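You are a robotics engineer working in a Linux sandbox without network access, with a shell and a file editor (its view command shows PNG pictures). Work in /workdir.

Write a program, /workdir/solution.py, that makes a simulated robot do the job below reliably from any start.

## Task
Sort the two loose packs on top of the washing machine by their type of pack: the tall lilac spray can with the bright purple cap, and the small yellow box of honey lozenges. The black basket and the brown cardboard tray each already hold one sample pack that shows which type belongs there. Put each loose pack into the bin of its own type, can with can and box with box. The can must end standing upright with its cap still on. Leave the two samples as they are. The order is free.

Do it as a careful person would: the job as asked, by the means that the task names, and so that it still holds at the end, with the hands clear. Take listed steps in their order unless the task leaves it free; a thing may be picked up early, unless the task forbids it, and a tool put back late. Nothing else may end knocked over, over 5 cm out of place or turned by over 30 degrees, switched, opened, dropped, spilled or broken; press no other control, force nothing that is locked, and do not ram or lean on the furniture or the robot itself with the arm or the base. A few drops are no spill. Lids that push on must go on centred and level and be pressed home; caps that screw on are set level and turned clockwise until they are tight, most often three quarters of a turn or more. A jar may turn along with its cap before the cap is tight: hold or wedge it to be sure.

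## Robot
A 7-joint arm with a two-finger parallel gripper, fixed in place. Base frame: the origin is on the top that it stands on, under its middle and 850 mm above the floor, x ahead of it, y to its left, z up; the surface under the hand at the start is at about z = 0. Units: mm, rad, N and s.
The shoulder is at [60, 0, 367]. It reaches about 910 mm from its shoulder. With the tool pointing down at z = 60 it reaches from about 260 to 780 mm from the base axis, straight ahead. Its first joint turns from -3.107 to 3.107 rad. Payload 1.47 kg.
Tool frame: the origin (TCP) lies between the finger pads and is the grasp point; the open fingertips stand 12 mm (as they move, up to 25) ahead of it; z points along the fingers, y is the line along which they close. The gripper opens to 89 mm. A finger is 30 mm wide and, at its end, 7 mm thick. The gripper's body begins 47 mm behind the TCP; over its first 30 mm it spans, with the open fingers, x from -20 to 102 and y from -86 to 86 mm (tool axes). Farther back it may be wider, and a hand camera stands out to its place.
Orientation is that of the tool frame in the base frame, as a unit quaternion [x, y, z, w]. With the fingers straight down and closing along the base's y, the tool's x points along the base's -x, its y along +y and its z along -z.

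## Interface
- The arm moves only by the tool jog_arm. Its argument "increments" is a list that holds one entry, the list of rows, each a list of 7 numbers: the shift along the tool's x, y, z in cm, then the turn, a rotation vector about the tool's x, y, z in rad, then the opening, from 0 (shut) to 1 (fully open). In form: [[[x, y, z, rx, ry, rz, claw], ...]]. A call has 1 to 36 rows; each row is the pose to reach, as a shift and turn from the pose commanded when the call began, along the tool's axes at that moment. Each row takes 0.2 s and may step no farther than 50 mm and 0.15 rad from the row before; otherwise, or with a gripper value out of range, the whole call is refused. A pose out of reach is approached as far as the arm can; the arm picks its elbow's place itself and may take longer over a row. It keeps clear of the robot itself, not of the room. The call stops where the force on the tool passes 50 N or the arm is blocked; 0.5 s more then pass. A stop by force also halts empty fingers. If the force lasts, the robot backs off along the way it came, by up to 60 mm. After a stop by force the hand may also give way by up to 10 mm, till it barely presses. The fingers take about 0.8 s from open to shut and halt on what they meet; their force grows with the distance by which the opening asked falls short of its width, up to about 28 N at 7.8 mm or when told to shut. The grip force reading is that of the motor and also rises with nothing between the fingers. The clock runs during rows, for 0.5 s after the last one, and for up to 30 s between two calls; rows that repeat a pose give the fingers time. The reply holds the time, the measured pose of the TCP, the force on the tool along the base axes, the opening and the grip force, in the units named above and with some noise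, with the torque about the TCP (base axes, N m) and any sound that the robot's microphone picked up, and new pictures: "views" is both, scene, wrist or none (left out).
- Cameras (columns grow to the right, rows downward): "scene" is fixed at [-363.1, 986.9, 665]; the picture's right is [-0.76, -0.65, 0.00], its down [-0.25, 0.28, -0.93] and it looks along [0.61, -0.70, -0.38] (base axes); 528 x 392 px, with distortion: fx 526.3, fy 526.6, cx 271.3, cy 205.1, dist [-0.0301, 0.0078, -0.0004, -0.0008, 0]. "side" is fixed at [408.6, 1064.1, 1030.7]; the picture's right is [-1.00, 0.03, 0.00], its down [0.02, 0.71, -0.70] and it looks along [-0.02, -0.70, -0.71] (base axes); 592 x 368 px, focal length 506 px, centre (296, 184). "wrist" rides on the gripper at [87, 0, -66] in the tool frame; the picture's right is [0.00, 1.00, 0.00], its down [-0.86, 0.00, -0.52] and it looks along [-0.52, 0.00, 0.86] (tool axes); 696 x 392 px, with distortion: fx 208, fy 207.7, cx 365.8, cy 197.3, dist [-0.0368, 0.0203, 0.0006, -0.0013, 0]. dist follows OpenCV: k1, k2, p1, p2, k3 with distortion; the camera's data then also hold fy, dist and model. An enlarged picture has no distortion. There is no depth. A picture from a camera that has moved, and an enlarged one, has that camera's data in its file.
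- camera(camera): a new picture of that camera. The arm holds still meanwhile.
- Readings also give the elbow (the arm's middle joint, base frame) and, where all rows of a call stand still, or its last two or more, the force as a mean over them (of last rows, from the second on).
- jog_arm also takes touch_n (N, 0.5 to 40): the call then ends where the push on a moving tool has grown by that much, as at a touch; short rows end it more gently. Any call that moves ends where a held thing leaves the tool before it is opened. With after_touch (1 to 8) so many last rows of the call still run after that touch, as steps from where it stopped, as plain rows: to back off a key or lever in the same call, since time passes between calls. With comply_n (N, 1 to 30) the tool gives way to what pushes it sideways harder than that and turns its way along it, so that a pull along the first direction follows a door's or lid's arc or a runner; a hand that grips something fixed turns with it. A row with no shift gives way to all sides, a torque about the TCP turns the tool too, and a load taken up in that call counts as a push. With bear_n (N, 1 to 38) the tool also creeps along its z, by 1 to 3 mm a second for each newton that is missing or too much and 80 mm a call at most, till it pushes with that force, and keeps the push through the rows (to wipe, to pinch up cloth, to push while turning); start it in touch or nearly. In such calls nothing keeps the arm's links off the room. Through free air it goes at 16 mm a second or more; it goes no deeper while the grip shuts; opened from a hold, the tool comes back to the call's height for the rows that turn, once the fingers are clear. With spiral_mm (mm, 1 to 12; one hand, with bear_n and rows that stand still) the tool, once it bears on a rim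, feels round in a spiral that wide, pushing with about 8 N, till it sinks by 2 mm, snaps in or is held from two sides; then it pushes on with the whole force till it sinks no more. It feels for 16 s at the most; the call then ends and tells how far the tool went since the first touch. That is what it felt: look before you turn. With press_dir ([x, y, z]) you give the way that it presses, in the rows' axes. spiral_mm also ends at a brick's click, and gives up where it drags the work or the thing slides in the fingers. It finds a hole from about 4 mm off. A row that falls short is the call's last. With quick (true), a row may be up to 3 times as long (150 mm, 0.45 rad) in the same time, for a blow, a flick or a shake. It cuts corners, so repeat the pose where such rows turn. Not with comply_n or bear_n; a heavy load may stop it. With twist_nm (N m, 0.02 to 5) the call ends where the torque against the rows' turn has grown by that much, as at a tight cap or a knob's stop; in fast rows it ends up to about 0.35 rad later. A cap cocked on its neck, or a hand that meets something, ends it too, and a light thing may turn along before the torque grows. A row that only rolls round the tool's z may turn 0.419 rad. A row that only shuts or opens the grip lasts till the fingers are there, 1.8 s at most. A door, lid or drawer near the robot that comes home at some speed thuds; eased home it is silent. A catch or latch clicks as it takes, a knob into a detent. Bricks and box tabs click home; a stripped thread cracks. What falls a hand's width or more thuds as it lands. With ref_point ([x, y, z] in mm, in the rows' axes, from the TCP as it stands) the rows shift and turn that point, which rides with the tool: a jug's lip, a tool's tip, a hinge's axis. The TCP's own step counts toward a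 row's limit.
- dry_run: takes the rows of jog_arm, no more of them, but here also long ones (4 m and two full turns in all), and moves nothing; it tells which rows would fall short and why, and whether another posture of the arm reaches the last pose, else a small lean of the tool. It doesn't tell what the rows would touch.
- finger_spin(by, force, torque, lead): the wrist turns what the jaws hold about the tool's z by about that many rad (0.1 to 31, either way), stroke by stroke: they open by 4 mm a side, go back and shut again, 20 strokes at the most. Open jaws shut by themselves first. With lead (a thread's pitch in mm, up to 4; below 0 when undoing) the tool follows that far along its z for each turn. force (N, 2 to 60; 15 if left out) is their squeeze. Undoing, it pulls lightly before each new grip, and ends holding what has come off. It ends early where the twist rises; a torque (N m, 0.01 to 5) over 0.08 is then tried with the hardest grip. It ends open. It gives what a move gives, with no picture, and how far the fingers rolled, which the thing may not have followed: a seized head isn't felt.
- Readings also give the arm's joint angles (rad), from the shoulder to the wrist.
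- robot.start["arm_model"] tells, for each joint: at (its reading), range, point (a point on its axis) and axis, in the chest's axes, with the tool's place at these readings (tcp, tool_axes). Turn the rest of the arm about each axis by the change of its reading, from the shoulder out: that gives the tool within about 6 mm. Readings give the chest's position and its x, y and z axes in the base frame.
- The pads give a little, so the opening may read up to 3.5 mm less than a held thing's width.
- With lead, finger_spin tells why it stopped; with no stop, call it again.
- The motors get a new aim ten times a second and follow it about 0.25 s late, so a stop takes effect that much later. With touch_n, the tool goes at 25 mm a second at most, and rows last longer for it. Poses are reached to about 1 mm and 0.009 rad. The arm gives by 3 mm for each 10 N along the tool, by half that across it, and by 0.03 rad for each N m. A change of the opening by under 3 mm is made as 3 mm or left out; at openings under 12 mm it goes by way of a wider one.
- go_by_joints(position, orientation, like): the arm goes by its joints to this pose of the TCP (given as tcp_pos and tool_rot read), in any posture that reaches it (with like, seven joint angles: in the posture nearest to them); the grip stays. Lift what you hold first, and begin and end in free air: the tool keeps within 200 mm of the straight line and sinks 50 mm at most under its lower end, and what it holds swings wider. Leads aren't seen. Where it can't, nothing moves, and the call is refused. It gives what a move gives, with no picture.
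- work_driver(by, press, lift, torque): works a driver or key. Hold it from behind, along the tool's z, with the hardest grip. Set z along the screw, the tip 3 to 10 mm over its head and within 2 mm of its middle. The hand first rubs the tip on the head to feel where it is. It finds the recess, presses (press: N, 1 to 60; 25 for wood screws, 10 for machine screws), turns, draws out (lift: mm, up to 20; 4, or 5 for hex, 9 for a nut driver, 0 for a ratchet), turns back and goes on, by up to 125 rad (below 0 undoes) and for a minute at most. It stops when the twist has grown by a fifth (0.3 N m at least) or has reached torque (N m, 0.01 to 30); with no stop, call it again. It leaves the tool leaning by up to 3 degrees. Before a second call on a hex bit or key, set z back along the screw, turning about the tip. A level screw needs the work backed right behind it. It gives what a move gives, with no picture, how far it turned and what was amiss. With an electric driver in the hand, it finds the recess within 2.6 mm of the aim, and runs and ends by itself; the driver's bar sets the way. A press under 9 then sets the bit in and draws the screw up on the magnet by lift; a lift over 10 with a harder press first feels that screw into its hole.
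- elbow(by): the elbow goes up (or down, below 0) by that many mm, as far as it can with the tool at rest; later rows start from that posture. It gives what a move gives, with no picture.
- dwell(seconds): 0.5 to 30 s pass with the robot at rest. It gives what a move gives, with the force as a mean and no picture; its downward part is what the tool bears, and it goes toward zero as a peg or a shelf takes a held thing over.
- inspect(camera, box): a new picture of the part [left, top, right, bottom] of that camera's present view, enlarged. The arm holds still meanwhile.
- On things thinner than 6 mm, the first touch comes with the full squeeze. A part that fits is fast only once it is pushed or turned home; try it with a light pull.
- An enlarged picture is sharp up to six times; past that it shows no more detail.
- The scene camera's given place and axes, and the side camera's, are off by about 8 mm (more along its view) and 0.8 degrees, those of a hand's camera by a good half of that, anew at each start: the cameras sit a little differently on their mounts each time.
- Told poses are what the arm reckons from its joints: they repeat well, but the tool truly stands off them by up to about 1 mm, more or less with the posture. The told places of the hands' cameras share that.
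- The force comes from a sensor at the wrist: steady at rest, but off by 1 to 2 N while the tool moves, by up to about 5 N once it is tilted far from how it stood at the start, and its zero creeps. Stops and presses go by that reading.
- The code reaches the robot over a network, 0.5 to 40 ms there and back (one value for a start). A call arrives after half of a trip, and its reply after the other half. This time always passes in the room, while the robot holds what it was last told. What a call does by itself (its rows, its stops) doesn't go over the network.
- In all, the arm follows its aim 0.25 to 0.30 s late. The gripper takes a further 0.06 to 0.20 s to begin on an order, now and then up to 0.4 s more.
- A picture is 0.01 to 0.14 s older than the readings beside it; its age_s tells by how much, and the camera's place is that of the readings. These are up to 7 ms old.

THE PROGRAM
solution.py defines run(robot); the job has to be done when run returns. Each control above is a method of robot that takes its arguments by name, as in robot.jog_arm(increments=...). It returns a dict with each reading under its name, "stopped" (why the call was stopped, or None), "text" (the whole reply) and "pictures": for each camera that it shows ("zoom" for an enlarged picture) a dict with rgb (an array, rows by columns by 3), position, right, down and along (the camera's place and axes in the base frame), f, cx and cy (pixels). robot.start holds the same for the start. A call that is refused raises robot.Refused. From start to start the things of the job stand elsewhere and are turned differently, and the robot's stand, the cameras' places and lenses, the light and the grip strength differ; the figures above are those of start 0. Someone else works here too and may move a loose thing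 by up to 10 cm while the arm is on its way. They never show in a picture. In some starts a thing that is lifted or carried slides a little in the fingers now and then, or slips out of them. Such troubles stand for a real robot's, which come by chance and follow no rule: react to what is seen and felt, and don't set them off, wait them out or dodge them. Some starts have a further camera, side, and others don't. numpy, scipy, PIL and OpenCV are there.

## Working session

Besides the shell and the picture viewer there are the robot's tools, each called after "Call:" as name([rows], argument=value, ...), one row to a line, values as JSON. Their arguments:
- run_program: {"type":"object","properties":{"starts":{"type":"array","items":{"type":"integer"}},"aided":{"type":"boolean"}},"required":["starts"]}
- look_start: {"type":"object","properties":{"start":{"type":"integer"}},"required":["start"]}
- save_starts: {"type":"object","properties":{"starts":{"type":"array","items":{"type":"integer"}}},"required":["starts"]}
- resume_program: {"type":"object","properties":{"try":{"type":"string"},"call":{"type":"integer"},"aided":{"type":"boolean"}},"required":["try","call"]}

Start 0 reads:
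time: 0.0
tcp_pos: [321.2, 314.8, 291.2]
tool_rot: [0.0, 1.0, 0.0, 0.0]
force: [0.0, 0.0, 0.0]
moment: [0.0, 0.0, 0.0]
grip_width: 88.7
grasp_force: 0.1
joint angles: [0.766, -0.161, 0.108, 2.321, 0.021, 0.979, -2.279]
elbow: [60.1, 7.1, 665.0]
chest position: [-0.0, 0.2, 366.9]
chest axes: [[1.0, 0.0002, 0.0], [-0.0002, 1.0, 0.0], [0.0, 0.0, 1.0]]
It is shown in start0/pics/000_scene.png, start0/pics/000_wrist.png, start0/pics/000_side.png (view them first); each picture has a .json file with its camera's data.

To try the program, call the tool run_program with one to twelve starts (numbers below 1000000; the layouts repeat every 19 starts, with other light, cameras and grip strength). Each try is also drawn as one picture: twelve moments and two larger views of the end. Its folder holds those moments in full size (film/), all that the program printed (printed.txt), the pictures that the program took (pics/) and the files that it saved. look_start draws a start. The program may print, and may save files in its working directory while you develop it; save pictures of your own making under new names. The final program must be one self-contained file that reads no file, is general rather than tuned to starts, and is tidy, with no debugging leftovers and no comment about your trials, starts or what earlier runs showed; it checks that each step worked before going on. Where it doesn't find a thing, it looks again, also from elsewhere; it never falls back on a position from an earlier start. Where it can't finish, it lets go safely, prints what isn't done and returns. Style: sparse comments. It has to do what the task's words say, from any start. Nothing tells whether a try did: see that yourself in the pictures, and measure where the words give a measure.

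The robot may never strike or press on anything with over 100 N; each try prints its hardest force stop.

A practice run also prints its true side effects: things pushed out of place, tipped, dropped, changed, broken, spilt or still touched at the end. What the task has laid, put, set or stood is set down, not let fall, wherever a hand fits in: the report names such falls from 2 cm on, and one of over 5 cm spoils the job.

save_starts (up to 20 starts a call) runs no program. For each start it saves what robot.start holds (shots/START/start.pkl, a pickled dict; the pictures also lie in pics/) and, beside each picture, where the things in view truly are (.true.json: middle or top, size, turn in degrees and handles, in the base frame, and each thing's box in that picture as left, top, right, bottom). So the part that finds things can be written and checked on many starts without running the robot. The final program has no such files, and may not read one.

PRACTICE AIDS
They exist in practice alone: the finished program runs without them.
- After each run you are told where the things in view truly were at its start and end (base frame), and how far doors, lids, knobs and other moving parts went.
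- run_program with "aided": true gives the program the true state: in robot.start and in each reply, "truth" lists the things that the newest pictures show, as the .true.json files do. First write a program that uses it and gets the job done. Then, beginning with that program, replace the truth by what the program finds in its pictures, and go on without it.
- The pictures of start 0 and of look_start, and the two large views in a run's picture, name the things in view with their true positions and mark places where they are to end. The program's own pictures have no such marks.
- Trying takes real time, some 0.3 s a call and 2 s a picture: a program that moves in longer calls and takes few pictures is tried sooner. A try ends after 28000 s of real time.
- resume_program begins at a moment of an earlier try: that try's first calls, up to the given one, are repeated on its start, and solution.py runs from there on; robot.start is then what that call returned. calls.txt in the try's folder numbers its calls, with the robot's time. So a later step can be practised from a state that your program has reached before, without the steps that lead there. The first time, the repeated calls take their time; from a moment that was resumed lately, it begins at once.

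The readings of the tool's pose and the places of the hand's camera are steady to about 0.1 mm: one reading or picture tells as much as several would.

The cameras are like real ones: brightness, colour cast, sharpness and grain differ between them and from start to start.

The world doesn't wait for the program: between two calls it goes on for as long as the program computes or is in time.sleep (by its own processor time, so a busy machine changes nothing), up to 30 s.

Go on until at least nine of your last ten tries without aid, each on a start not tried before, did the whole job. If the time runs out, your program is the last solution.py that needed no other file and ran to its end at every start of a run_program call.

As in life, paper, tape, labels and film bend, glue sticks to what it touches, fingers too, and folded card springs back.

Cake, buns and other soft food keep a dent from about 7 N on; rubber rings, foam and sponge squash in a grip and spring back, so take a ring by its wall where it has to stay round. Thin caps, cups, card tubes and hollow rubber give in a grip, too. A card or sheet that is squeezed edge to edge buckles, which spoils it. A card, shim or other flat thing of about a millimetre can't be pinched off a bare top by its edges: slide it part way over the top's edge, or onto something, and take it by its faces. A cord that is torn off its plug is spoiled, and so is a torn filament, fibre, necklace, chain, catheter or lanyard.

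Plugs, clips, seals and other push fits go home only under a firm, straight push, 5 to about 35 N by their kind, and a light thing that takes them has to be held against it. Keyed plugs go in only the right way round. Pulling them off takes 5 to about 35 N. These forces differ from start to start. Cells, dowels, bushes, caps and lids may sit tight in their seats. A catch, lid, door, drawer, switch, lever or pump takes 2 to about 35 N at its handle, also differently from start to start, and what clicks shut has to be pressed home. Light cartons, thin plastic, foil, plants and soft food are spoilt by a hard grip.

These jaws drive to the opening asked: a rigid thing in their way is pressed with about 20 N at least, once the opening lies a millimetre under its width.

```bash
cd /workdir; ls -laR . | head -50; cat start0/pics/*.json; nproc; free -g; python3 -c "import cv2, scipy, numpy; print(cv2.__version__, scipy.__version__, numpy.__version__)"; pip list 2>/dev/null
```

```text
.:
total 16
drwxr-xr-x  4 agent agent 4096 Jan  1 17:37 .
drwxr-xr-x 22 root  root  4096 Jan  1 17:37 ..
drwxr-xr-x  2 agent agent 4096 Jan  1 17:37 pics
drwxr-xr-x  3 agent agent 4096 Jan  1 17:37 start0

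./pics:
total 8
drwxr-xr-x 2 agent agent 4096 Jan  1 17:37 .
drwxr-xr-x 4 agent agent 4096 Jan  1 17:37 ..

./start0:
total 12
drwxr-xr-x 3 agent agent 4096 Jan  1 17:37 .
drwxr-xr-x 4 agent agent 4096 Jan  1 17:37 ..
drwxr-xr-x 2 agent agent 4096 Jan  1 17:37 pics

./start0/pics:
total 1164
drwxr-xr-x 2 agent agent   4096 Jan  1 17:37 .
drwxr-xr-x 3 agent agent   4096 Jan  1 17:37 ..
-rw-r--r-- 1 agent agent    276 Jan  1  1970 000_scene.json
-rw-r--r-- 1 agent agent 304780 Jan  1  1970 000_scene.png
-rw-r--r-- 1 agent agent    197 Jan  1  1970 000_side.json
-rw-r--r-- 1 agent agent 423411 Jan  1  1970 000_side.png
-rw-r--r-- 1 agent agent    271 Jan  1  1970 000_wrist.json
-rw-r--r-- 1 agent agent 437011 Jan  1  1970 000_wrist.png
{"position": [-363.1, 986.9, 665.0], "right": [-0.7567, -0.6538, 0.0], "down": [-0.2461, 0.2849, -0.9264], "along": [0.6057, -0.701, -0.3765], "f": 526.3, "cx": 271.3, "cy": 205.1, "fy": 526.6, "dist": [-0.0301, 0.0078, -0.0004, -0.0008, 0], "model": "radial", "age_s": 0.062}{"position": [408.6, 1064.1, 1030.7], "right": [-0.9996, 0.0277, 0.0], "down": [0.0197, 0.7093, -0.7047], "along": [-0.0195, -0.7044, -0.7095], "f": 505.5, "cx": 296.0, "cy": 184.0, "age_s": 0.078}{"position": [236.1, 314.6, 357.6], "right": [0.0006, 1.0, 0.0005], "down": [0.8558, -0.0007, 0.5173], "along": [0.5173, 0.0002, -0.8558], "f": 208.0, "cx": 365.8, "cy": 197.3, "fy": 207.7, "dist": [-0.0368, 0.0203, 0.0006, -0.0013, 0], "model": "radial", "age_s": 0.035}2
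               total        used        free      shared  buff/cache   available
Mem:               3           0           3           0           0           3
Swap:              0           0           0
4.12.0 1.16.1 2.3.5
```

View /workdir/start0/pics/000_scene.png

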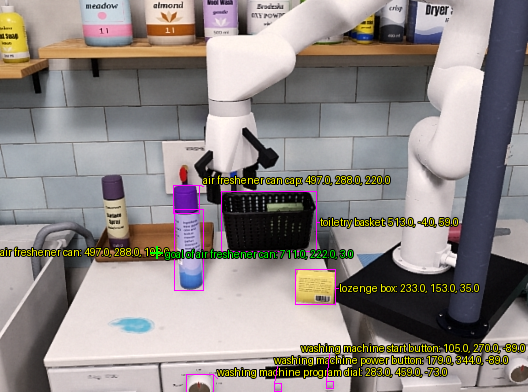

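View /workdir/start0/pics/000_wrist.png

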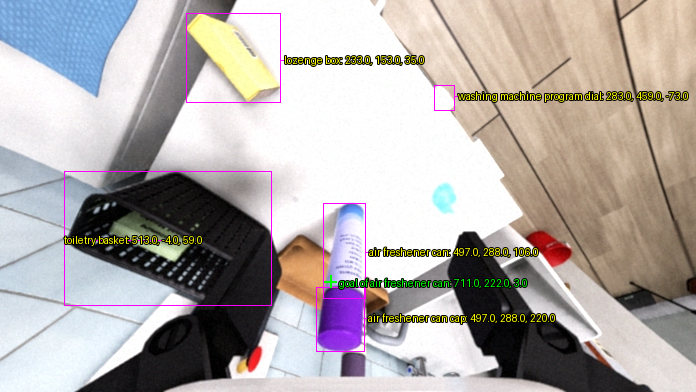

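View /workdir/start0/pics/000_side.png

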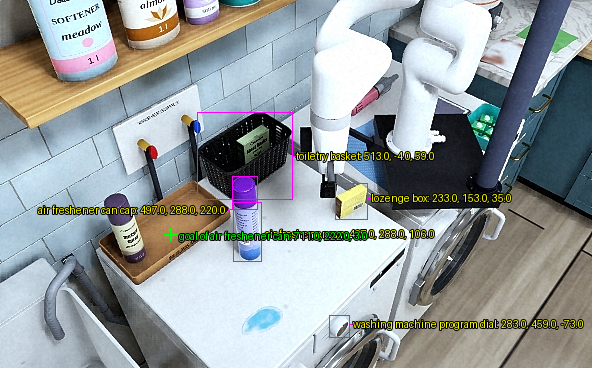

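Call:
save_starts(starts=[0,1,2,3,4,5,6,7,8,9,10,11,12,13,14,15,16,17,18])

```text
shots/0: start.pkl, pics/000_scene.true.json, pics/000_wrist.true.json, pics/000_side.true.json
shots/1: start.pkl, pics/000_scene.true.json, pics/000_wrist.true.json, pics/000_side.true.json
start 2: the simulator could not run this start; take another
shots/3: start.pkl, pics/000_scene.true.json, pics/000_wrist.true.json, pics/000_side.true.json
shots/4: start.pkl, pics/000_scene.true.json, pics/000_wrist.true.json, pics/000_side.true.json
shots/5: start.pkl, pics/000_scene.true.json, pics/000_wrist.true.json, pics/000_side.true.json
shots/6: start.pkl, pics/000_scene.true.json, pics/000_wrist.true.json, pics/000_side.true.json
shots/7: start.pkl, pics/000_scene.true.json, pics/000_wrist.true.json, pics/000_side.true.json
shots/8: start.pkl, pics/000_scene.true.json, pics/000_wrist.true.json, pics/000_side.true.json
shots/9: start.pkl, pics/000_scene.true.json, pics/000_wrist.true.json, pics/000_side.true.json
shots/10: start.pkl, pics/000_scene.true.json, pics/000_wrist.true.json, pics/000_side.true.json
shots/11: start.pkl, pics/000_scene.true.json, pics/000_wrist.true.json, pics/000_side.true.json
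shots/12: start.pkl, pics/000_scene.true.json, pics/000_wrist.true.json, pics/000_side.true.json
shots/13: start.pkl, pics/000_scene.true.json, pics/000_wrist.true.json, pics/000_side.true.json
shots/14: start.pkl, pics/000_scene.true.json, pics/000_wrist.true.json, pics/000_side.true.json
shots/15: start.pkl, pics/000_scene.true.json, pics/000_wrist.true.json, pics/000_side.true.json
shots/16: start.pkl, pics/000_scene.true.json, pics/000_wrist.true.json, pics/000_side.true.json
shots/17: start.pkl, pics/000_scene.true.json, pics/000_wrist.true.json, pics/000_side.true.json
shots/18: start.pkl, pics/000_scene.true.json, pics/000_wrist.true.json, pics/000_side.true.json
```

```bash
cd /workdir; ls -R shots/0 shots/1; for f in shots/0/pics/*.true.json; do echo $f; cat $f; echo; done; python3 -c "
import pickle
d=pickle.load(open('shots/0/start.pkl','rb'))
for k,v in d.items():
    if k=='pictures':
        for c,p in v.items(): print(c,{a:(b.shape if a=='rgb' else b) for a,b in p.items()})
    else: print(k,v)
"
```

```text
shots/0:
pics
start.pkl

shots/0/pics:
000_scene.json
000_scene.png
000_scene.true.json
000_side.json
000_side.png
000_side.true.json
000_wrist.json
000_wrist.png
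000_wrist.true.json

shots/1:
pics
start.pkl

shots/1/pics:
000_scene.json
000_scene.png
000_scene.true.json
000_side.json
000_side.png
000_side.true.json
000_wrist.json
000_wrist.png
000_wrist.true.json
shots/0/pics/000_scene.true.json
{"time_s": 0.0, "things": [{"name": "lozenge box", "centre": [233.0, 153.0, 35.0], "size": [85.0, 24.0, 70.0], "yaw": 32.0, "tilt": 0, "foot_top_z": [0.0, 70.0], "box": [295, 269, 335, 304]}, {"name": "air freshener can", "centre": [497.0, 288.0, 106.0], "size": [54.0, 54.0, 212.0], "yaw": 24.0, "tilt": 0, "foot_top_z": [0.0, 212.0], "box": [174, 209, 203, 290]}, {"name": "bulb tray", "top": [711.0, 222.0, 3.0], "size": [260.0, 130.0], "yaw": -135.0}, {"name": "air freshener can cap", "centre": [497.0, 288.0, 220.0], "size": [61.0, 54.0, 50.0], "yaw": 24.0, "tilt": 0, "foot_top_z": [195.0, 245.0], "box": [173, 185, 199, 213]}, {"name": "washing machine program dial", "centre": [283.0, 459.0, -73.0], "handles": [[282.0, 461.0, -73.0]], "moves": "turns", "axis": [0.71, -0.71, 0.0], "pivot": [291.0, 452.0, -73.0], "now": 0.0, "shut_open": [0.0, 315.0], "box": [186, 374, 213, 400]}, {"name": "washing machine power button", "centre": [179.0, 344.0, -89.0], "handles": [[178.0, 345.0, -89.0]], "moves": "slides", "axis": [0.71, -0.71, 0.0], "now": -0.0, "shut_open": [0.0, 2.0], "box": [274, 383, 281, 391]}, {"name": "washing machine start button", "centre": [105.0, 270.0, -89.0], "handles": [[104.0, 271.0, -89.0]], "moves": "slides", "axis": [0.71, -0.71, 0.0], "now": -0.0, "shut_open": [0.0, 2.0], "box": [326, 381, 333, 388]}, {"name": "toiletry basket", "centre": [513.0, -4.0, 59.0], "size": [245.0, 145.0, 118.0], "yaw": -135.0, "tilt": 0, "foot_top_z": [0.0, 118.0], "box": [221, 191, 316, 251]}]}
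shots/0/pics/000_side.true.json
{"time_s": 0.0, "things": [{"name": "lozenge box", "centre": [233.0, 153.0, 35.0], "size": [85.0, 24.0, 70.0], "yaw": 32.0, "tilt": 0, "foot_top_z": [0.0, 70.0], "box": [335, 183, 367, 219]}, {"name": "air freshener can", "centre": [497.0, 288.0, 106.0], "size": [54.0, 54.0, 212.0], "yaw": 24.0, "tilt": 0, "foot_top_z": [0.0, 212.0], "box": [233, 202, 261, 261]}, {"name": "bulb tray", "top": [711.0, 222.0, 3.0], "size": [260.0, 130.0], "yaw": -135.0}, {"name": "air freshener can cap", "centre": [497.0, 288.0, 220.0], "size": [61.0, 54.0, 50.0], "yaw": 24.0, "tilt": 0, "foot_top_z": [195.0, 245.0], "box": [232, 176, 257, 209]}, {"name": "washing machine program dial", "centre": [283.0, 459.0, -73.0], "handles": [[282.0, 461.0, -73.0]], "moves": "turns", "axis": [0.71, -0.71, 0.0], "pivot": [291.0, 452.0, -73.0], "now": 0.0, "shut_open": [0.0, 315.0], "box": [329, 315, 349, 337]}, {"name": "washing machine power button", "centre": [179.0, 344.0, -89.0], "handles": [[178.0, 345.0, -89.0]], "moves": "slides", "axis": [0.71, -0.71, 0.0], "now": -0.0, "shut_open": [0.0, 2.0]}, {"name": "washing machine start button", "centre": [105.0, 270.0, -89.0], "handles": [[104.0, 271.0, -89.0]], "moves": "slides", "axis": [0.71, -0.71, 0.0], "now": -0.0, "shut_open": [0.0, 2.0]}, {"name": "toiletry basket", "centre": [513.0, -4.0, 59.0], "size": [245.0, 145.0, 118.0], "yaw": -135.0, "tilt": 0, "foot_top_z": [0.0, 118.0], "box": [197, 112, 292, 199]}]}
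shots/0/pics/000_wrist.true.json
{"time_s": 0.0, "things": [{"name": "lozenge box", "centre": [233.0, 153.0, 35.0], "size": [85.0, 24.0, 70.0], "yaw": 32.0, "tilt": 0, "foot_top_z": [0.0, 70.0], "box": [186, 13, 280, 102]}, {"name": "air freshener can", "centre": [497.0, 288.0, 106.0], "size": [54.0, 54.0, 212.0], "yaw": 24.0, "tilt": 0, "foot_top_z": [0.0, 212.0], "box": [323, 203, 365, 298]}, {"name": "bulb tray", "top": [711.0, 222.0, 3.0], "size": [260.0, 130.0], "yaw": -135.0}, {"name": "air freshener can cap", "centre": [497.0, 288.0, 220.0], "size": [61.0, 54.0, 50.0], "yaw": 24.0, "tilt": 0, "foot_top_z": [195.0, 245.0], "box": [316, 287, 364, 351]}, {"name": "washing machine program dial", "centre": [283.0, 459.0, -73.0], "handles": [[282.0, 461.0, -73.0]], "moves": "turns", "axis": [0.71, -0.71, 0.0], "pivot": [291.0, 452.0, -73.0], "now": 0.0, "shut_open": [0.0, 315.0], "box": [434, 85, 454, 110]}, {"name": "washing machine power button", "centre": [179.0, 344.0, -89.0], "handles": [[178.0, 345.0, -89.0]], "moves": "slides", "axis": [0.71, -0.71, 0.0], "now": -0.0, "shut_open": [0.0, 2.0]}, {"name": "washing machine start button", "centre": [105.0, 270.0, -89.0], "handles": [[104.0, 271.0, -89.0]], "moves": "slides", "axis": [0.71, -0.71, 0.0], "now": -0.0, "shut_open": [0.0, 2.0]}, {"name": "toiletry basket", "centre": [513.0, -4.0, 59.0], "size": [245.0, 145.0, 118.0], "yaw": -135.0, "tilt": 0, "foot_top_z": [0.0, 118.0], "box": [64, 171, 271, 305]}]}
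stopped None
text time: 0.0
tcp_pos: [321.2, 314.8, 291.2]
tool_rot: [0.0, 1.0, 0.0, 0.0]
force: [0.0, 0.0, 0.0]
moment: [0.0, 0.0, 0.0]
grip_width: 88.7
grasp_force: 0.1
joint angles: [0.766, -0.161, 0.108, 2.321, 0.021, 0.979, -2.279]
elbow: [60.1, 7.1, 665.0]
chest position: [-0.0, 0.2, 366.9]
chest axes: [[1.0, 0.0002, 0.0], [-0.0002, 1.0, 0.0], [0.0, 0.0, 1.0]]
time 0.0
tcp_pos [321.2, 314.8, 291.2]
tool_rot [0.0, 1.0, 0.0, 0.0]
force [0.0, 0.0, 0.0]
moment [0.0, 0.0, 0.0]
grip_width 88.7
grasp_force 0.1
joint angles [0.766, -0.161, 0.108, 2.321, 0.021, 0.979, -2.279]
elbow [60.1, 7.1, 665.0]
chest position [-0.0, 0.2, 366.9]
chest axes [[1.0, 0.0002, 0.0], [-0.0002, 1.0, 0.0], [0.0, 0.0, 1.0]]
scene {'position': array([-363.1,  986.9,  665. ]), 'right': array([-0.7567, -0.6538,  0.    ]), 'down': array([-0.2461,  0.2849, -0.9264]), 'along': array([ 0.6057, -0.701 , -0.3765]), 'f': 526.3, 'cx': 271.3, 'cy': 205.1, 'fy': 526.6, 'dist': array([-0.0301,  0.0078, -0.0004, -0.0008,  0.    ]), 'model': 'radial', 'age_s': 0.062, 'rgb': (392, 528, 3)}
wrist {'position': array([236.1, 314.6, 357.6]), 'right': array([6.e-04, 1.e+00, 5.e-04]), 'down': array([ 8.558e-01, -7.000e-04,  5.173e-01]), 'along': array([ 5.173e-01,  2.000e-04, -8.558e-01]), 'f': 208.0, 'cx': 365.8, 'cy': 197.3, 'fy': 207.7, 'dist': array([-0.0368,  0.0203,  0.0006, -0.0013,  0.    ]), 'model': 'radial', 'age_s': 0.035, 'rgb': (392, 696, 3)}
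side {'position': array([ 408.6, 1064.1, 1030.7]), 'right': array([-0.9996,  0.0277,  0.    ]), 'down': array([ 0.0197,  0.7093, -0.7047]), 'along': array([-0.0195, -0.7044, -0.7095]), 'f': 505.5, 'cx': 296.0, 'cy': 184.0, 'age_s': 0.078, 'rgb': (368, 592, 3)}
arm_model {'at': [0.76585, -0.15987, 0.10838, 2.32076, 0.02077, 0.98, -2.28027], 'range': [[-3.05433, 3.05433], [-2.02458, 2.05949], [-3.05433, 3.05433], [-0.05236, 3.15905], [-3.05433, 3.05433], [-1.65806, 3.10669], [-3.05433, 3.05433]], 'point': [[60.0, 0.0, 0.0], [60.0, 0.0, 0.0], [26.4, -32.3, 289.3], [59.6, 7.5, 297.6], [271.8, 257.1, 171.1], [271.8, 257.1, 171.1], [321.3, 314.7, 74.1]], 'axis': [[0.0, 0.0, 1.0], [-0.6932, 0.7208, 0.0], [-0.1148, -0.1104, 0.9872], [-0.7661, 0.6425, -0.0172], [0.5409, 0.6301, -0.5571], [-0.7587, 0.6514, 0.0001], [-0.0001, 0.0, -1.0]], 'slides': [False, False, False, False, False, False, False], 'tcp': [321.2, 314.7, -75.7], 'tool_axes': [[-1.0, 0.0001, 0.0001], [0.0001, 1.0, 0.0], [-0.0001, 0.0, -1.0]]}
```

```bash
cd /workdir; cat > summ.py <<'E'
import pickle,json,glob,os,sys
import numpy as np
for s in sorted(int(x) for x in os.listdir('shots')):
    if not os.path.exists(f'shots/{s}/start.pkl'): continue
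    d=pickle.load(open(f'shots/{s}/start.pkl','rb'))
    print('==',s,d['tcp_pos'],d['tool_rot'],{c:(p['rgb'].shape[:2],p['f'],list(np.round(p['position']).astype(int).tolist())) for c,p in d['pictures'].items()})
    T={}
    for f in glob.glob(f'shots/{s}/pics/*.true.json'):
        for t in json.load(open(f))['things']: T[t['name']]=t
    for n,t in sorted(T.items()):
        if 'washing' in n: continue
        print('    ',n,t.get('centre',t.get('top')),t.get('size'),t.get('yaw'))
E
python3 summ.py
cat > mont.py <<'E'
import pickle,sys,cv2,numpy as np,os
cam=sys.argv[1]; ss=[int(x) for x in sys.argv[3:]]
ims=[]
for s in ss:
    d=pickle.load(open(f'shots/{s}/start.pkl','rb'))
    if cam not in d['pictures']: continue
    im=d['pictures'][cam]['rgb'][:,:,::-1].copy()
    c=np.zeros((420,700,3),np.uint8); h,w=im.shape[:2]; k=min(420/h,700/w); im=cv2.resize(im,None,fx=k,fy=k); c[:im.shape[0],:im.shape[1]]=im[:420,:700]
    cv2.putText(c,str(s),(5,25),0,0.9,(0,0,255),2); ims.append(c)
while len(ims)%3: ims.append(np.zeros_like(ims[0]))
cv2.imwrite(sys.argv[2],np.vstack([np.hstack(ims[i:i+3]) for i in range(0,len(ims),3)]))
E
python3 mont.py scene m1.png 0 1 3 4 5 6 7 8 9; python3 mont.py scene m2.png 10 11 12 13 14 15 16 17 18; python3 mont.py wrist m3.png 0 1 3 4 5 6 7 8 9; python3 mont.py wrist m4.png 10 11 12 13 14 15 16 17 18
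```

```text
== 0 [321.2, 314.8, 291.2] [0.0, 1.0, 0.0, 0.0] {'scene': ((392, 528), 526.3, [-363, 987, 665]), 'wrist': ((392, 696), 208.0, [236, 315, 358]), 'side': ((368, 592), 505.5, [409, 1064, 1031])}
     air freshener can [497.0, 288.0, 106.0] [54.0, 54.0, 212.0] 24.0
     air freshener can cap [497.0, 288.0, 220.0] [61.0, 54.0, 50.0] 24.0
     bulb tray [711.0, 222.0, 3.0] [260.0, 130.0] -135.0
     lozenge box [233.0, 153.0, 35.0] [85.0, 24.0, 70.0] 32.0
     toiletry basket [513.0, -4.0, 59.0] [245.0, 145.0, 118.0] -135.0
== 1 [460.8, -47.4, 328.2] [0.001, 1.0, 0.001, 0.001] {'scene': ((392, 528), 526.3, [594, 1131, 543]), 'wrist': ((392, 696), 208.0, [376, -46, 395]), 'side': ((368, 592), 407.6, [909, -1, 884])}
     air freshener can [550.0, 95.0, 106.0] [54.0, 54.0, 212.0] -137.0
     air freshener can cap [550.0, 95.0, 220.0] [61.0, 54.0, 50.0] -137.0
     black basket [360.0, -111.0, 3.0] [200.0, 100.0] 180.0
     bulb tray [660.0, -91.0, 18.0] [300.0, 160.0, 35.0] 180.0
     disinfectant can [760.0, -91.0, 87.0] [54.0, 54.0, 167.0] 180.0
     disinfectant can cap [760.0, -91.0, 179.0] [61.0, 54.0, 50.0] 180.0
     fabric softener bottle [582.0, -287.0, 653.0] [110.0, 66.0, 245.0] -178.0
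     face mask box [310.0, -136.0, 49.0] [100.0, 30.0, 90.0] 180.0
     lozenge box [266.0, 70.0, 35.0] [85.0, 24.0, 70.0] 179.0
     stain powder tub [354.0, -302.0, 586.0] [104.0, 104.0, 111.0] 179.0
     stain powder tub cap [354.0, -302.0, 637.0] [118.0, 104.0, 16.0] 179.0
     toiletry basket [360.0, -111.0, 59.0] [245.0, 145.0, 118.0] 180.0
     washer cold valve [450.0, -404.0, 170.0] None None
     washer hot valve [590.0, -404.0, 170.0] None None
     wool wash bottle [467.0, -284.0, 623.0] [76.0, 49.0, 185.0] -179.0
== 3 [318.8, 32.5, 246.8] [0.0, 1.0, 0.0, 0.0] {'scene': ((392, 528), 526.3, [-104, 790, 341]), 'wrist': ((392, 696), 208.0, [234, 33, 313]), 'side': ((368, 592), 505.5, [666, 732, 774])}
     air freshener can [431.0, 347.0, 106.0] [54.0, 54.0, 212.0] 88.0
     air freshener can cap [431.0, 347.0, 220.0] [61.0, 54.0, 50.0] 88.0
     black basket [501.0, 8.0, 3.0] [200.0, 100.0] -135.0
     bulb tray [699.0, 234.0, 3.0] [260.0, 130.0] -135.0
     face mask box [484.0, -45.0, 49.0] [100.0, 30.0, 90.0] -135.0
     handkerchief [107.0, -66.0, 1.0] None None
     lozenge box [424.0, 158.0, 35.0] [85.0, 24.0, 70.0] -107.0
     stain powder tub [500.0, 2.0, 586.0] [104.0, 104.0, 111.0] -136.0
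     toiletry basket [501.0, 8.0, 59.0] [245.0, 145.0, 118.0] -135.0
     washer cold valve [639.0, -3.0, 170.0] None None
     washer hot valve [738.0, 96.0, 170.0] None None
     wool wash bottle [567.0, 95.0, 623.0] [76.0, 49.0, 185.0] -134.0
== 4 [55.8, -460.0, 318.5] [0.0, 1.0, 0.0, 0.0] {'scene': ((392, 528), 526.3, [-148, -1619, 810]), 'wrist': ((392, 696), 208.0, [-32, -462, 385]), 'side': ((368, 592), 451.8, [153, -886, 649])}
     air freshener can [46.0, -215.0, 106.0] [54.0, 54.0, 212.0] -65.0
     air freshener can cap [46.0, -215.0, 220.0] [61.0, 54.0, 50.0] -65.0
     black basket [350.0, -340.0, 3.0] [200.0, 100.0] -90.0
     bulb tray [330.0, -40.0, 3.0] [260.0, 130.0] -90.0
     face mask box [375.0, -390.0, 49.0] [100.0, 30.0, 90.0] -90.0
     handkerchief [122.0, -671.0, 1.0] None None
     lozenge box [155.0, -319.0, 35.0] [85.0, 24.0, 70.0] 96.0
     spray starch can [329.0, -633.0, 624.0] [56.0, 56.0, 187.0] -92.0
     stain powder tub [352.0, -346.0, 586.0] [104.0, 104.0, 111.0] -91.0
     stain powder tub cap [354.0, -470.0, 637.0] [118.0, 104.0, 16.0] -88.0
     stain stick [320.0, -567.0, 580.0] [38.0, 38.0, 99.0] -98.0
     stain stick cap [320.0, -567.0, 620.0] [42.0, 38.0, 30.0] -98.0
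     toiletry basket [350.0, -340.0, 59.0] [245.0, 145.0, 118.0] -90.0
== 5 [148.1, 492.4, 252.0] [0.0, 1.0, 0.0, 0.0] {'scene': ((392, 528), 526.3, [-182, 1387, 435]), 'wrist': ((392, 696), 208.0, [60, 493, 319]), 'side': ((368, 592), 399.2, [767, 820, 672])}
     air freshener can [370.0, 407.0, 106.0] [54.0, 54.0, 212.0] -40.0
     air freshener can cap [370.0, 407.0, 220.0] [61.0, 54.0, 50.0] -40.0
     bulb tray [551.0, 383.0, 3.0] [260.0, 130.0] -135.0
     lozenge box [254.0, 366.0, 35.0] [85.0, 24.0, 70.0] -159.0
     toiletry basket [353.0, 156.0, 59.0] [245.0, 145.0, 118.0] -135.0
== 6 [343.8, 169.1, 240.5] [0.0, 1.0, 0.0, 0.001] {'scene': ((392, 528), 526.3, [792, 903, 479]), 'wrist': ((392, 696), 208.0, [259, 169, 307]), 'side': ((368, 592), 505.5, [303, 728, 860])}
     air freshener can [364.0, 335.0, 106.0] [54.0, 54.0, 212.0] 95.0
     air freshener can cap [364.0, 335.0, 220.0] [61.0, 54.0, 50.0] 95.0
     black basket [397.0, 113.0, 3.0] [200.0, 100.0] -135.0
     bulb tray [595.0, 339.0, 18.0] [300.0, 160.0, 35.0] -135.0
     disinfectant can [665.0, 410.0, 87.0] [54.0, 54.0, 167.0] -135.0
     disinfectant can cap [665.0, 410.0, 179.0] [61.0, 54.0, 50.0] -135.0
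     face mask box [379.0, 59.0, 49.0] [100.0, 30.0, 90.0] -135.0
     handkerchief [71.0, -30.0, 1.0] None None
     lozenge box [221.0, 233.0, 35.0] [85.0, 24.0, 70.0] 0.0
     toiletry basket [397.0, 113.0, 59.0] [245.0, 145.0, 118.0] -135.0
     washer cold valve [604.0, 33.0, 170.0] None None
     washer hot valve [703.0, 132.0, 170.0] None None
== 7 [320.8, 425.8, 297.3] [0.0, 1.0, 0.0, 0.0] {'scene': ((392, 528), 526.3, [526, 1016, 352]), 'wrist': ((392, 696), 208.0, [233, 426, 364]), 'side': ((368, 592), 505.5, [1028, 828, 1005])}
     air freshener can [413.0, 324.0, 106.0] [54.0, 54.0, 212.0] 61.0
     air freshener can cap [413.0, 324.0, 220.0] [61.0, 54.0, 50.0] 61.0
     black basket [515.0, -6.0, 3.0] [200.0, 100.0] -135.0
     bulb tray [713.0, 220.0, 3.0] [260.0, 130.0] -135.0
     lozenge box [301.0, 93.0, 35.0] [85.0, 24.0, 70.0] -169.0
== 8 [319.9, 12.3, 219.7] [0.0, 1.0, 0.0, -0.001] {'scene': ((392, 528), 526.3, [105, -992, 382]), 'wrist': ((392, 696), 208.0, [233, 10, 286]), 'side': ((368, 592), 505.5, [-311, -1018, 903])}
     air freshener can [69.0, -201.0, 106.0] [54.0, 54.0, 212.0] 127.0
     air freshener can cap [69.0, -201.0, 220.0] [61.0, 54.0, 50.0] 127.0
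     bulb tray [327.0, -40.0, 18.0] [300.0, 160.0, 35.0] -90.0
     disinfectant can [327.0, 61.0, 87.0] [54.0, 54.0, 167.0] -91.0
     disinfectant can cap [327.0, 61.0, 179.0] [61.0, 54.0, 50.0] -91.0
     fabric softener bottle [337.0, -118.0, 653.0] [110.0, 66.0, 245.0] -88.0
     face mask box [372.0, -390.0, 49.0] [100.0, 30.0, 90.0] -90.0
     lozenge box [159.0, -256.0, 35.0] [85.0, 24.0, 70.0] 101.0
     toiletry basket [347.0, -340.0, 59.0] [245.0, 145.0, 118.0] -90.0
     washer cold valve [454.0, -250.0, 170.0] None None
     washer hot valve [454.0, -110.0, 170.0] None None
== 9 [219.5, -233.6, 283.7] [0.001, 1.0, 0.0, 0.0] {'scene': ((392, 528), 512.8, [68, -934, 516]), 'wrist': ((392, 696), 208.0, [134, -234, 350]), 'side': ((368, 592), 505.5, [-331, -403, 813])}
     air freshener can [203.0, -154.0, 106.0] [54.0, 54.0, 212.0] 91.0
     air freshener can cap [203.0, -154.0, 220.0] [61.0, 54.0, 50.0] 91.0
     black basket [364.0, -340.0, 3.0] [200.0, 100.0] -90.0
     bulb tray [344.0, -40.0, 18.0] [300.0, 160.0, 35.0] -90.0
     disinfectant can [344.0, 60.0, 87.0] [54.0, 54.0, 167.0] -90.0
     disinfectant can cap [344.0, 60.0, 179.0] [61.0, 54.0, 50.0] -90.0
     face mask box [389.0, -390.0, 49.0] [100.0, 30.0, 90.0] -90.0
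     lozenge box [121.0, -421.0, 35.0] [85.0, 24.0, 70.0] -87.0
     toiletry basket [364.0, -340.0, 59.0] [245.0, 145.0, 118.0] -90.0
     washer cold valve [454.0, -250.0, 170.0] None None
     washer hot valve [454.0, -110.0, 170.0] None None
== 10 [354.0, -44.0, 284.7] [0.0, 1.0, 0.001, 0.001] {'scene': ((392, 528), 514.6, [731, -610, 481]), 'wrist': ((392, 696), 208.0, [268, -43, 351]), 'side': ((368, 592), 505.5, [45, -588, 861])}
     air freshener can [81.0, -198.0, 106.0] [54.0, 54.0, 212.0] -36.0
     air freshener can cap [81.0, -198.0, 220.0] [61.0, 54.0, 50.0] -36.0
     black basket [419.0, -61.0, 3.0] [200.0, 100.0] -45.0
     bulb tray [186.0, 155.0, 18.0] [300.0, 160.0, 35.0] -47.0
     disinfectant can [128.0, 263.0, 87.0] [54.0, 54.0, 167.0] -32.0
     disinfectant can cap [128.0, 263.0, 179.0] [61.0, 54.0, 50.0] -32.0
     face mask box [472.0, -79.0, 49.0] [100.0, 30.0, 90.0] -45.0
     lozenge box [322.0, -257.0, 35.0] [85.0, 24.0, 70.0] -177.0
     toiletry basket [419.0, -61.0, 59.0] [245.0, 145.0, 118.0] -45.0
     washer cold valve [498.0, 145.0, 170.0] None None
     washer hot valve [399.0, 244.0, 170.0] None None
== 11 [194.5, 344.2, 266.2] [0.0, 1.0, 0.0, 0.0] {'scene': ((392, 528), 526.3, [254, 1091, 384]), 'wrist': ((392, 696), 208.0, [107, 344, 332]), 'side': ((368, 592), 384.7, [816, 657, 765])}
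     air freshener can [310.0, 380.0, 106.0] [54.0, 54.0, 212.0] 129.0
     air freshener can cap [310.0, 380.0, 220.0] [61.0, 54.0, 50.0] 129.0
     black basket [366.0, 144.0, 3.0] [200.0, 100.0] -135.0
     bulb tray [563.0, 370.0, 3.0] [260.0, 130.0] -135.0
     face mask box [348.0, 91.0, 49.0] [100.0, 30.0, 90.0] -135.0
     lozenge box [190.0, 159.0, 35.0] [85.0, 24.0, 70.0] -43.0
     toiletry basket [366.0, 144.0, 59.0] [245.0, 145.0, 118.0] -135.0
== 12 [319.9, 22.7, 295.7] [0.0, 1.0, 0.0, 0.0] {'scene': ((392, 528), 526.3, [-116, 774, 411]), 'wrist': ((392, 696), 208.0, [235, 23, 362]), 'side': ((368, 592), 505.5, [546, 704, 831])}
     air freshener can [407.0, 337.0, 106.0] [54.0, 54.0, 212.0] -126.0
     air freshener can cap [407.0, 337.0, 220.0] [61.0, 54.0, 50.0] -126.0
     black basket [479.0, 30.0, 3.0] [200.0, 100.0] -135.0
     bulb tray [677.0, 257.0, 3.0] [260.0, 130.0] -135.0
     face mask box [461.0, -23.0, 49.0] [100.0, 30.0, 90.0] -135.0
     handkerchief [107.0, -66.0, 1.0] None None
     lozenge box [373.0, 179.0, 35.0] [85.0, 24.0, 70.0] -56.0
     toiletry basket [479.0, 30.0, 59.0] [245.0, 145.0, 118.0] -135.0
     washer cold valve [639.0, -3.0, 170.0] None None
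     washer hot valve [738.0, 96.0, 170.0] None None
== 13 [145.3, -368.2, 336.0] [0.0, 1.0, 0.001, 0.0] {'scene': ((392, 528), 526.3, [34, -971, 475]), 'wrist': ((392, 696), 208.0, [61, -369, 403]), 'side': ((368, 592), 505.5, [-356, -510, 805])}
     air freshener can [45.0, -207.0, 106.0] [54.0, 54.0, 212.0] 86.0
     air freshener can cap [45.0, -207.0, 220.0] [61.0, 54.0, 50.0] 86.0
     black basket [376.0, -340.0, 3.0] [200.0, 100.0] -90.0
     bulb tray [356.0, -40.0, 3.0] [260.0, 130.0] -90.0
     face mask box [401.0, -390.0, 49.0] [100.0, 30.0, 90.0] -90.0
     lozenge box [91.0, -300.0, 35.0] [85.0, 24.0, 70.0] 12.0
     stain powder tub [353.0, -470.0, 586.0] [104.0, 104.0, 111.0] -88.0
     toiletry basket [376.0, -340.0, 59.0] [245.0, 145.0, 118.0] -90.0
     washer cold valve [454.0, -250.0, 170.0] None None
     washer hot valve [454.0, -110.0, 170.0] None None
== 14 [214.5, 291.9, 278.6] [0.0, 1.0, 0.0, 0.0] {'scene': ((392, 528), 526.3, [-152, 875, 457]), 'wrist': ((392, 696), 208.0, [129, 294, 345]), 'side': ((368, 592), 505.5, [953, 642, 1120])}
     air freshener can [362.0, 437.0, 106.0] [54.0, 54.0, 212.0] -120.0
     air freshener can cap [362.0, 437.0, 220.0] [61.0, 54.0, 50.0] -120.0
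     black basket [336.0, 173.0, 3.0] [200.0, 100.0] -135.0
     bulb tray [534.0, 400.0, 18.0] [300.0, 160.0, 35.0] -135.0
     disinfectant can cap [604.0, 470.0, 179.0] [61.0, 54.0, 50.0] -135.0
     face mask box [318.0, 120.0, 49.0] [100.0, 30.0, 90.0] -135.0
     lozenge box [254.0, 345.0, 35.0] [85.0, 24.0, 70.0] 141.0
     toiletry basket [336.0, 173.0, 59.0] [245.0, 145.0, 118.0] -135.0
== 15 [117.7, 421.0, 325.8] [0.0, 1.0, 0.0, 0.0] {'scene': ((392, 528), 526.3, [-331, 838, 365]), 'wrist': ((392, 696), 208.0, [30, 422, 392]), 'side': ((368, 592), 400.5, [854, 479, 779])}
     air freshener can [365.0, 434.0, 106.0] [54.0, 54.0, 212.0] 79.0
     air freshener can cap [365.0, 434.0, 220.0] [61.0, 54.0, 50.0] 79.0
     black basket [336.0, 173.0, 3.0] [200.0, 100.0] -135.0
     bulb tray [534.0, 400.0, 3.0] [260.0, 130.0] -135.0
     lozenge box [269.0, 307.0, 35.0] [85.0, 24.0, 70.0] 98.0
     toiletry basket [336.0, 173.0, 59.0] [245.0, 145.0, 118.0] -135.0
== 16 [355.7, 62.4, 347.8] [0.0, 1.0, 0.0, -0.001] {'scene': ((392, 528), 510.2, [-195, 841, 331]), 'wrist': ((392, 696), 208.0, [268, 62, 414]), 'side': ((368, 592), 378.1, [817, 564, 806])}
     air freshener can [335.0, 358.0, 106.0] [54.0, 54.0, 212.0] -115.0
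     air freshener can cap [335.0, 358.0, 220.0] [61.0, 54.0, 50.0] -115.0
     black basket [364.0, 145.0, 3.0] [200.0, 100.0] -135.0
     bulb tray [562.0, 371.0, 3.0] [260.0, 130.0] -135.0
     face mask box [346.0, 92.0, 49.0] [100.0, 30.0, 90.0] -135.0
     lozenge box [298.0, 262.0, 35.0] [85.0, 24.0, 70.0] -133.0
     spray starch can [333.0, -235.0, 624.0] [56.0, 56.0, 187.0] -128.0
     stain powder tub [413.0, -87.0, 586.0] [104.0, 104.0, 111.0] -133.0
     stain stick [387.0, -199.0, 580.0] [38.0, 38.0, 99.0] -143.0
     toiletry basket [364.0, 145.0, 59.0] [245.0, 145.0, 118.0] -135.0
     washer cold valve [639.0, -3.0, 170.0] None None
     wool wash bottle [567.0, 95.0, 623.0] [76.0, 49.0, 185.0] -134.0
== 17 [312.9, -236.1, 220.1] [0.0, 1.0, -0.001, 0.0] {'scene': ((392, 528), 519.6, [200, -990, 399]), 'wrist': ((392, 696), 208.0, [229, -236, 287]), 'side': ((368, 592), 505.5, [-725, -550, 975])}
     air freshener can [114.0, -213.0, 106.0] [54.0, 54.0, 212.0] -41.0
     air freshener can cap [114.0, -213.0, 220.0] [61.0, 54.0, 50.0] -41.0
     black basket [337.0, -340.0, 3.0] [200.0, 100.0] -90.0
     bulb tray [317.0, -40.0, 18.0] [300.0, 160.0, 35.0] -90.0
     disinfectant can [317.0, 60.0, 87.0] [54.0, 54.0, 167.0] -90.0
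     disinfectant can cap [317.0, 60.0, 179.0] [61.0, 54.0, 50.0] -90.0
     fabric softener bottle [337.0, -118.0, 653.0] [110.0, 66.0, 245.0] -88.0
     face mask box [362.0, -390.0, 49.0] [100.0, 30.0, 90.0] -90.0
     lozenge box [12.0, -328.0, 35.0] [85.0, 24.0, 70.0] -49.0
     stain powder tub [352.0, -346.0, 586.0] [104.0, 104.0, 111.0] -91.0
     toiletry basket [337.0, -340.0, 59.0] [245.0, 145.0, 118.0] -90.0
     washer cold valve [454.0, -250.0, 170.0] None None
     washer hot valve [454.0, -110.0, 170.0] None None
     wool wash bottle [411.0, -235.0, 623.0] [76.0, 49.0, 185.0] -89.0
== 18 [469.4, -169.8, 276.9] [0.0, 1.0, 0.0, 0.0] {'scene': ((392, 528), 500.1, [684, -654, 455]), 'wrist': ((392, 696), 208.0, [384, -172, 344]), 'side': ((368, 592), 505.5, [-192, -878, 991])}
     air freshener can [123.0, -182.0, 106.0] [54.0, 54.0, 212.0] -143.0
     air freshener can cap [123.0, -182.0, 220.0] [61.0, 54.0, 50.0] -143.0
     black basket [416.0, -65.0, 3.0] [200.0, 100.0] -45.0
     bulb tray [182.0, 153.0, 3.0] [260.0, 130.0] -47.0
     face mask box [469.0, -83.0, 49.0] [100.0, 30.0, 90.0] -45.0
     handkerchief [561.0, -388.0, 1.0] None None
     lozenge box [217.0, -320.0, 35.0] [85.0, 24.0, 70.0] 176.0
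     spray starch can [730.0, -161.0, 624.0] [56.0, 56.0, 187.0] -38.0
     stain powder tub [493.0, 5.0, 586.0] [104.0, 104.0, 111.0] -46.0
     stain stick [627.0, -175.0, 580.0] [38.0, 38.0, 99.0] -53.0
     toiletry basket [416.0, -65.0, 59.0] [245.0, 145.0, 118.0] -45.0
     washer cold valve [498.0, 145.0, 170.0] None None
     washer hot valve [399.0, 244.0, 170.0] None None
```

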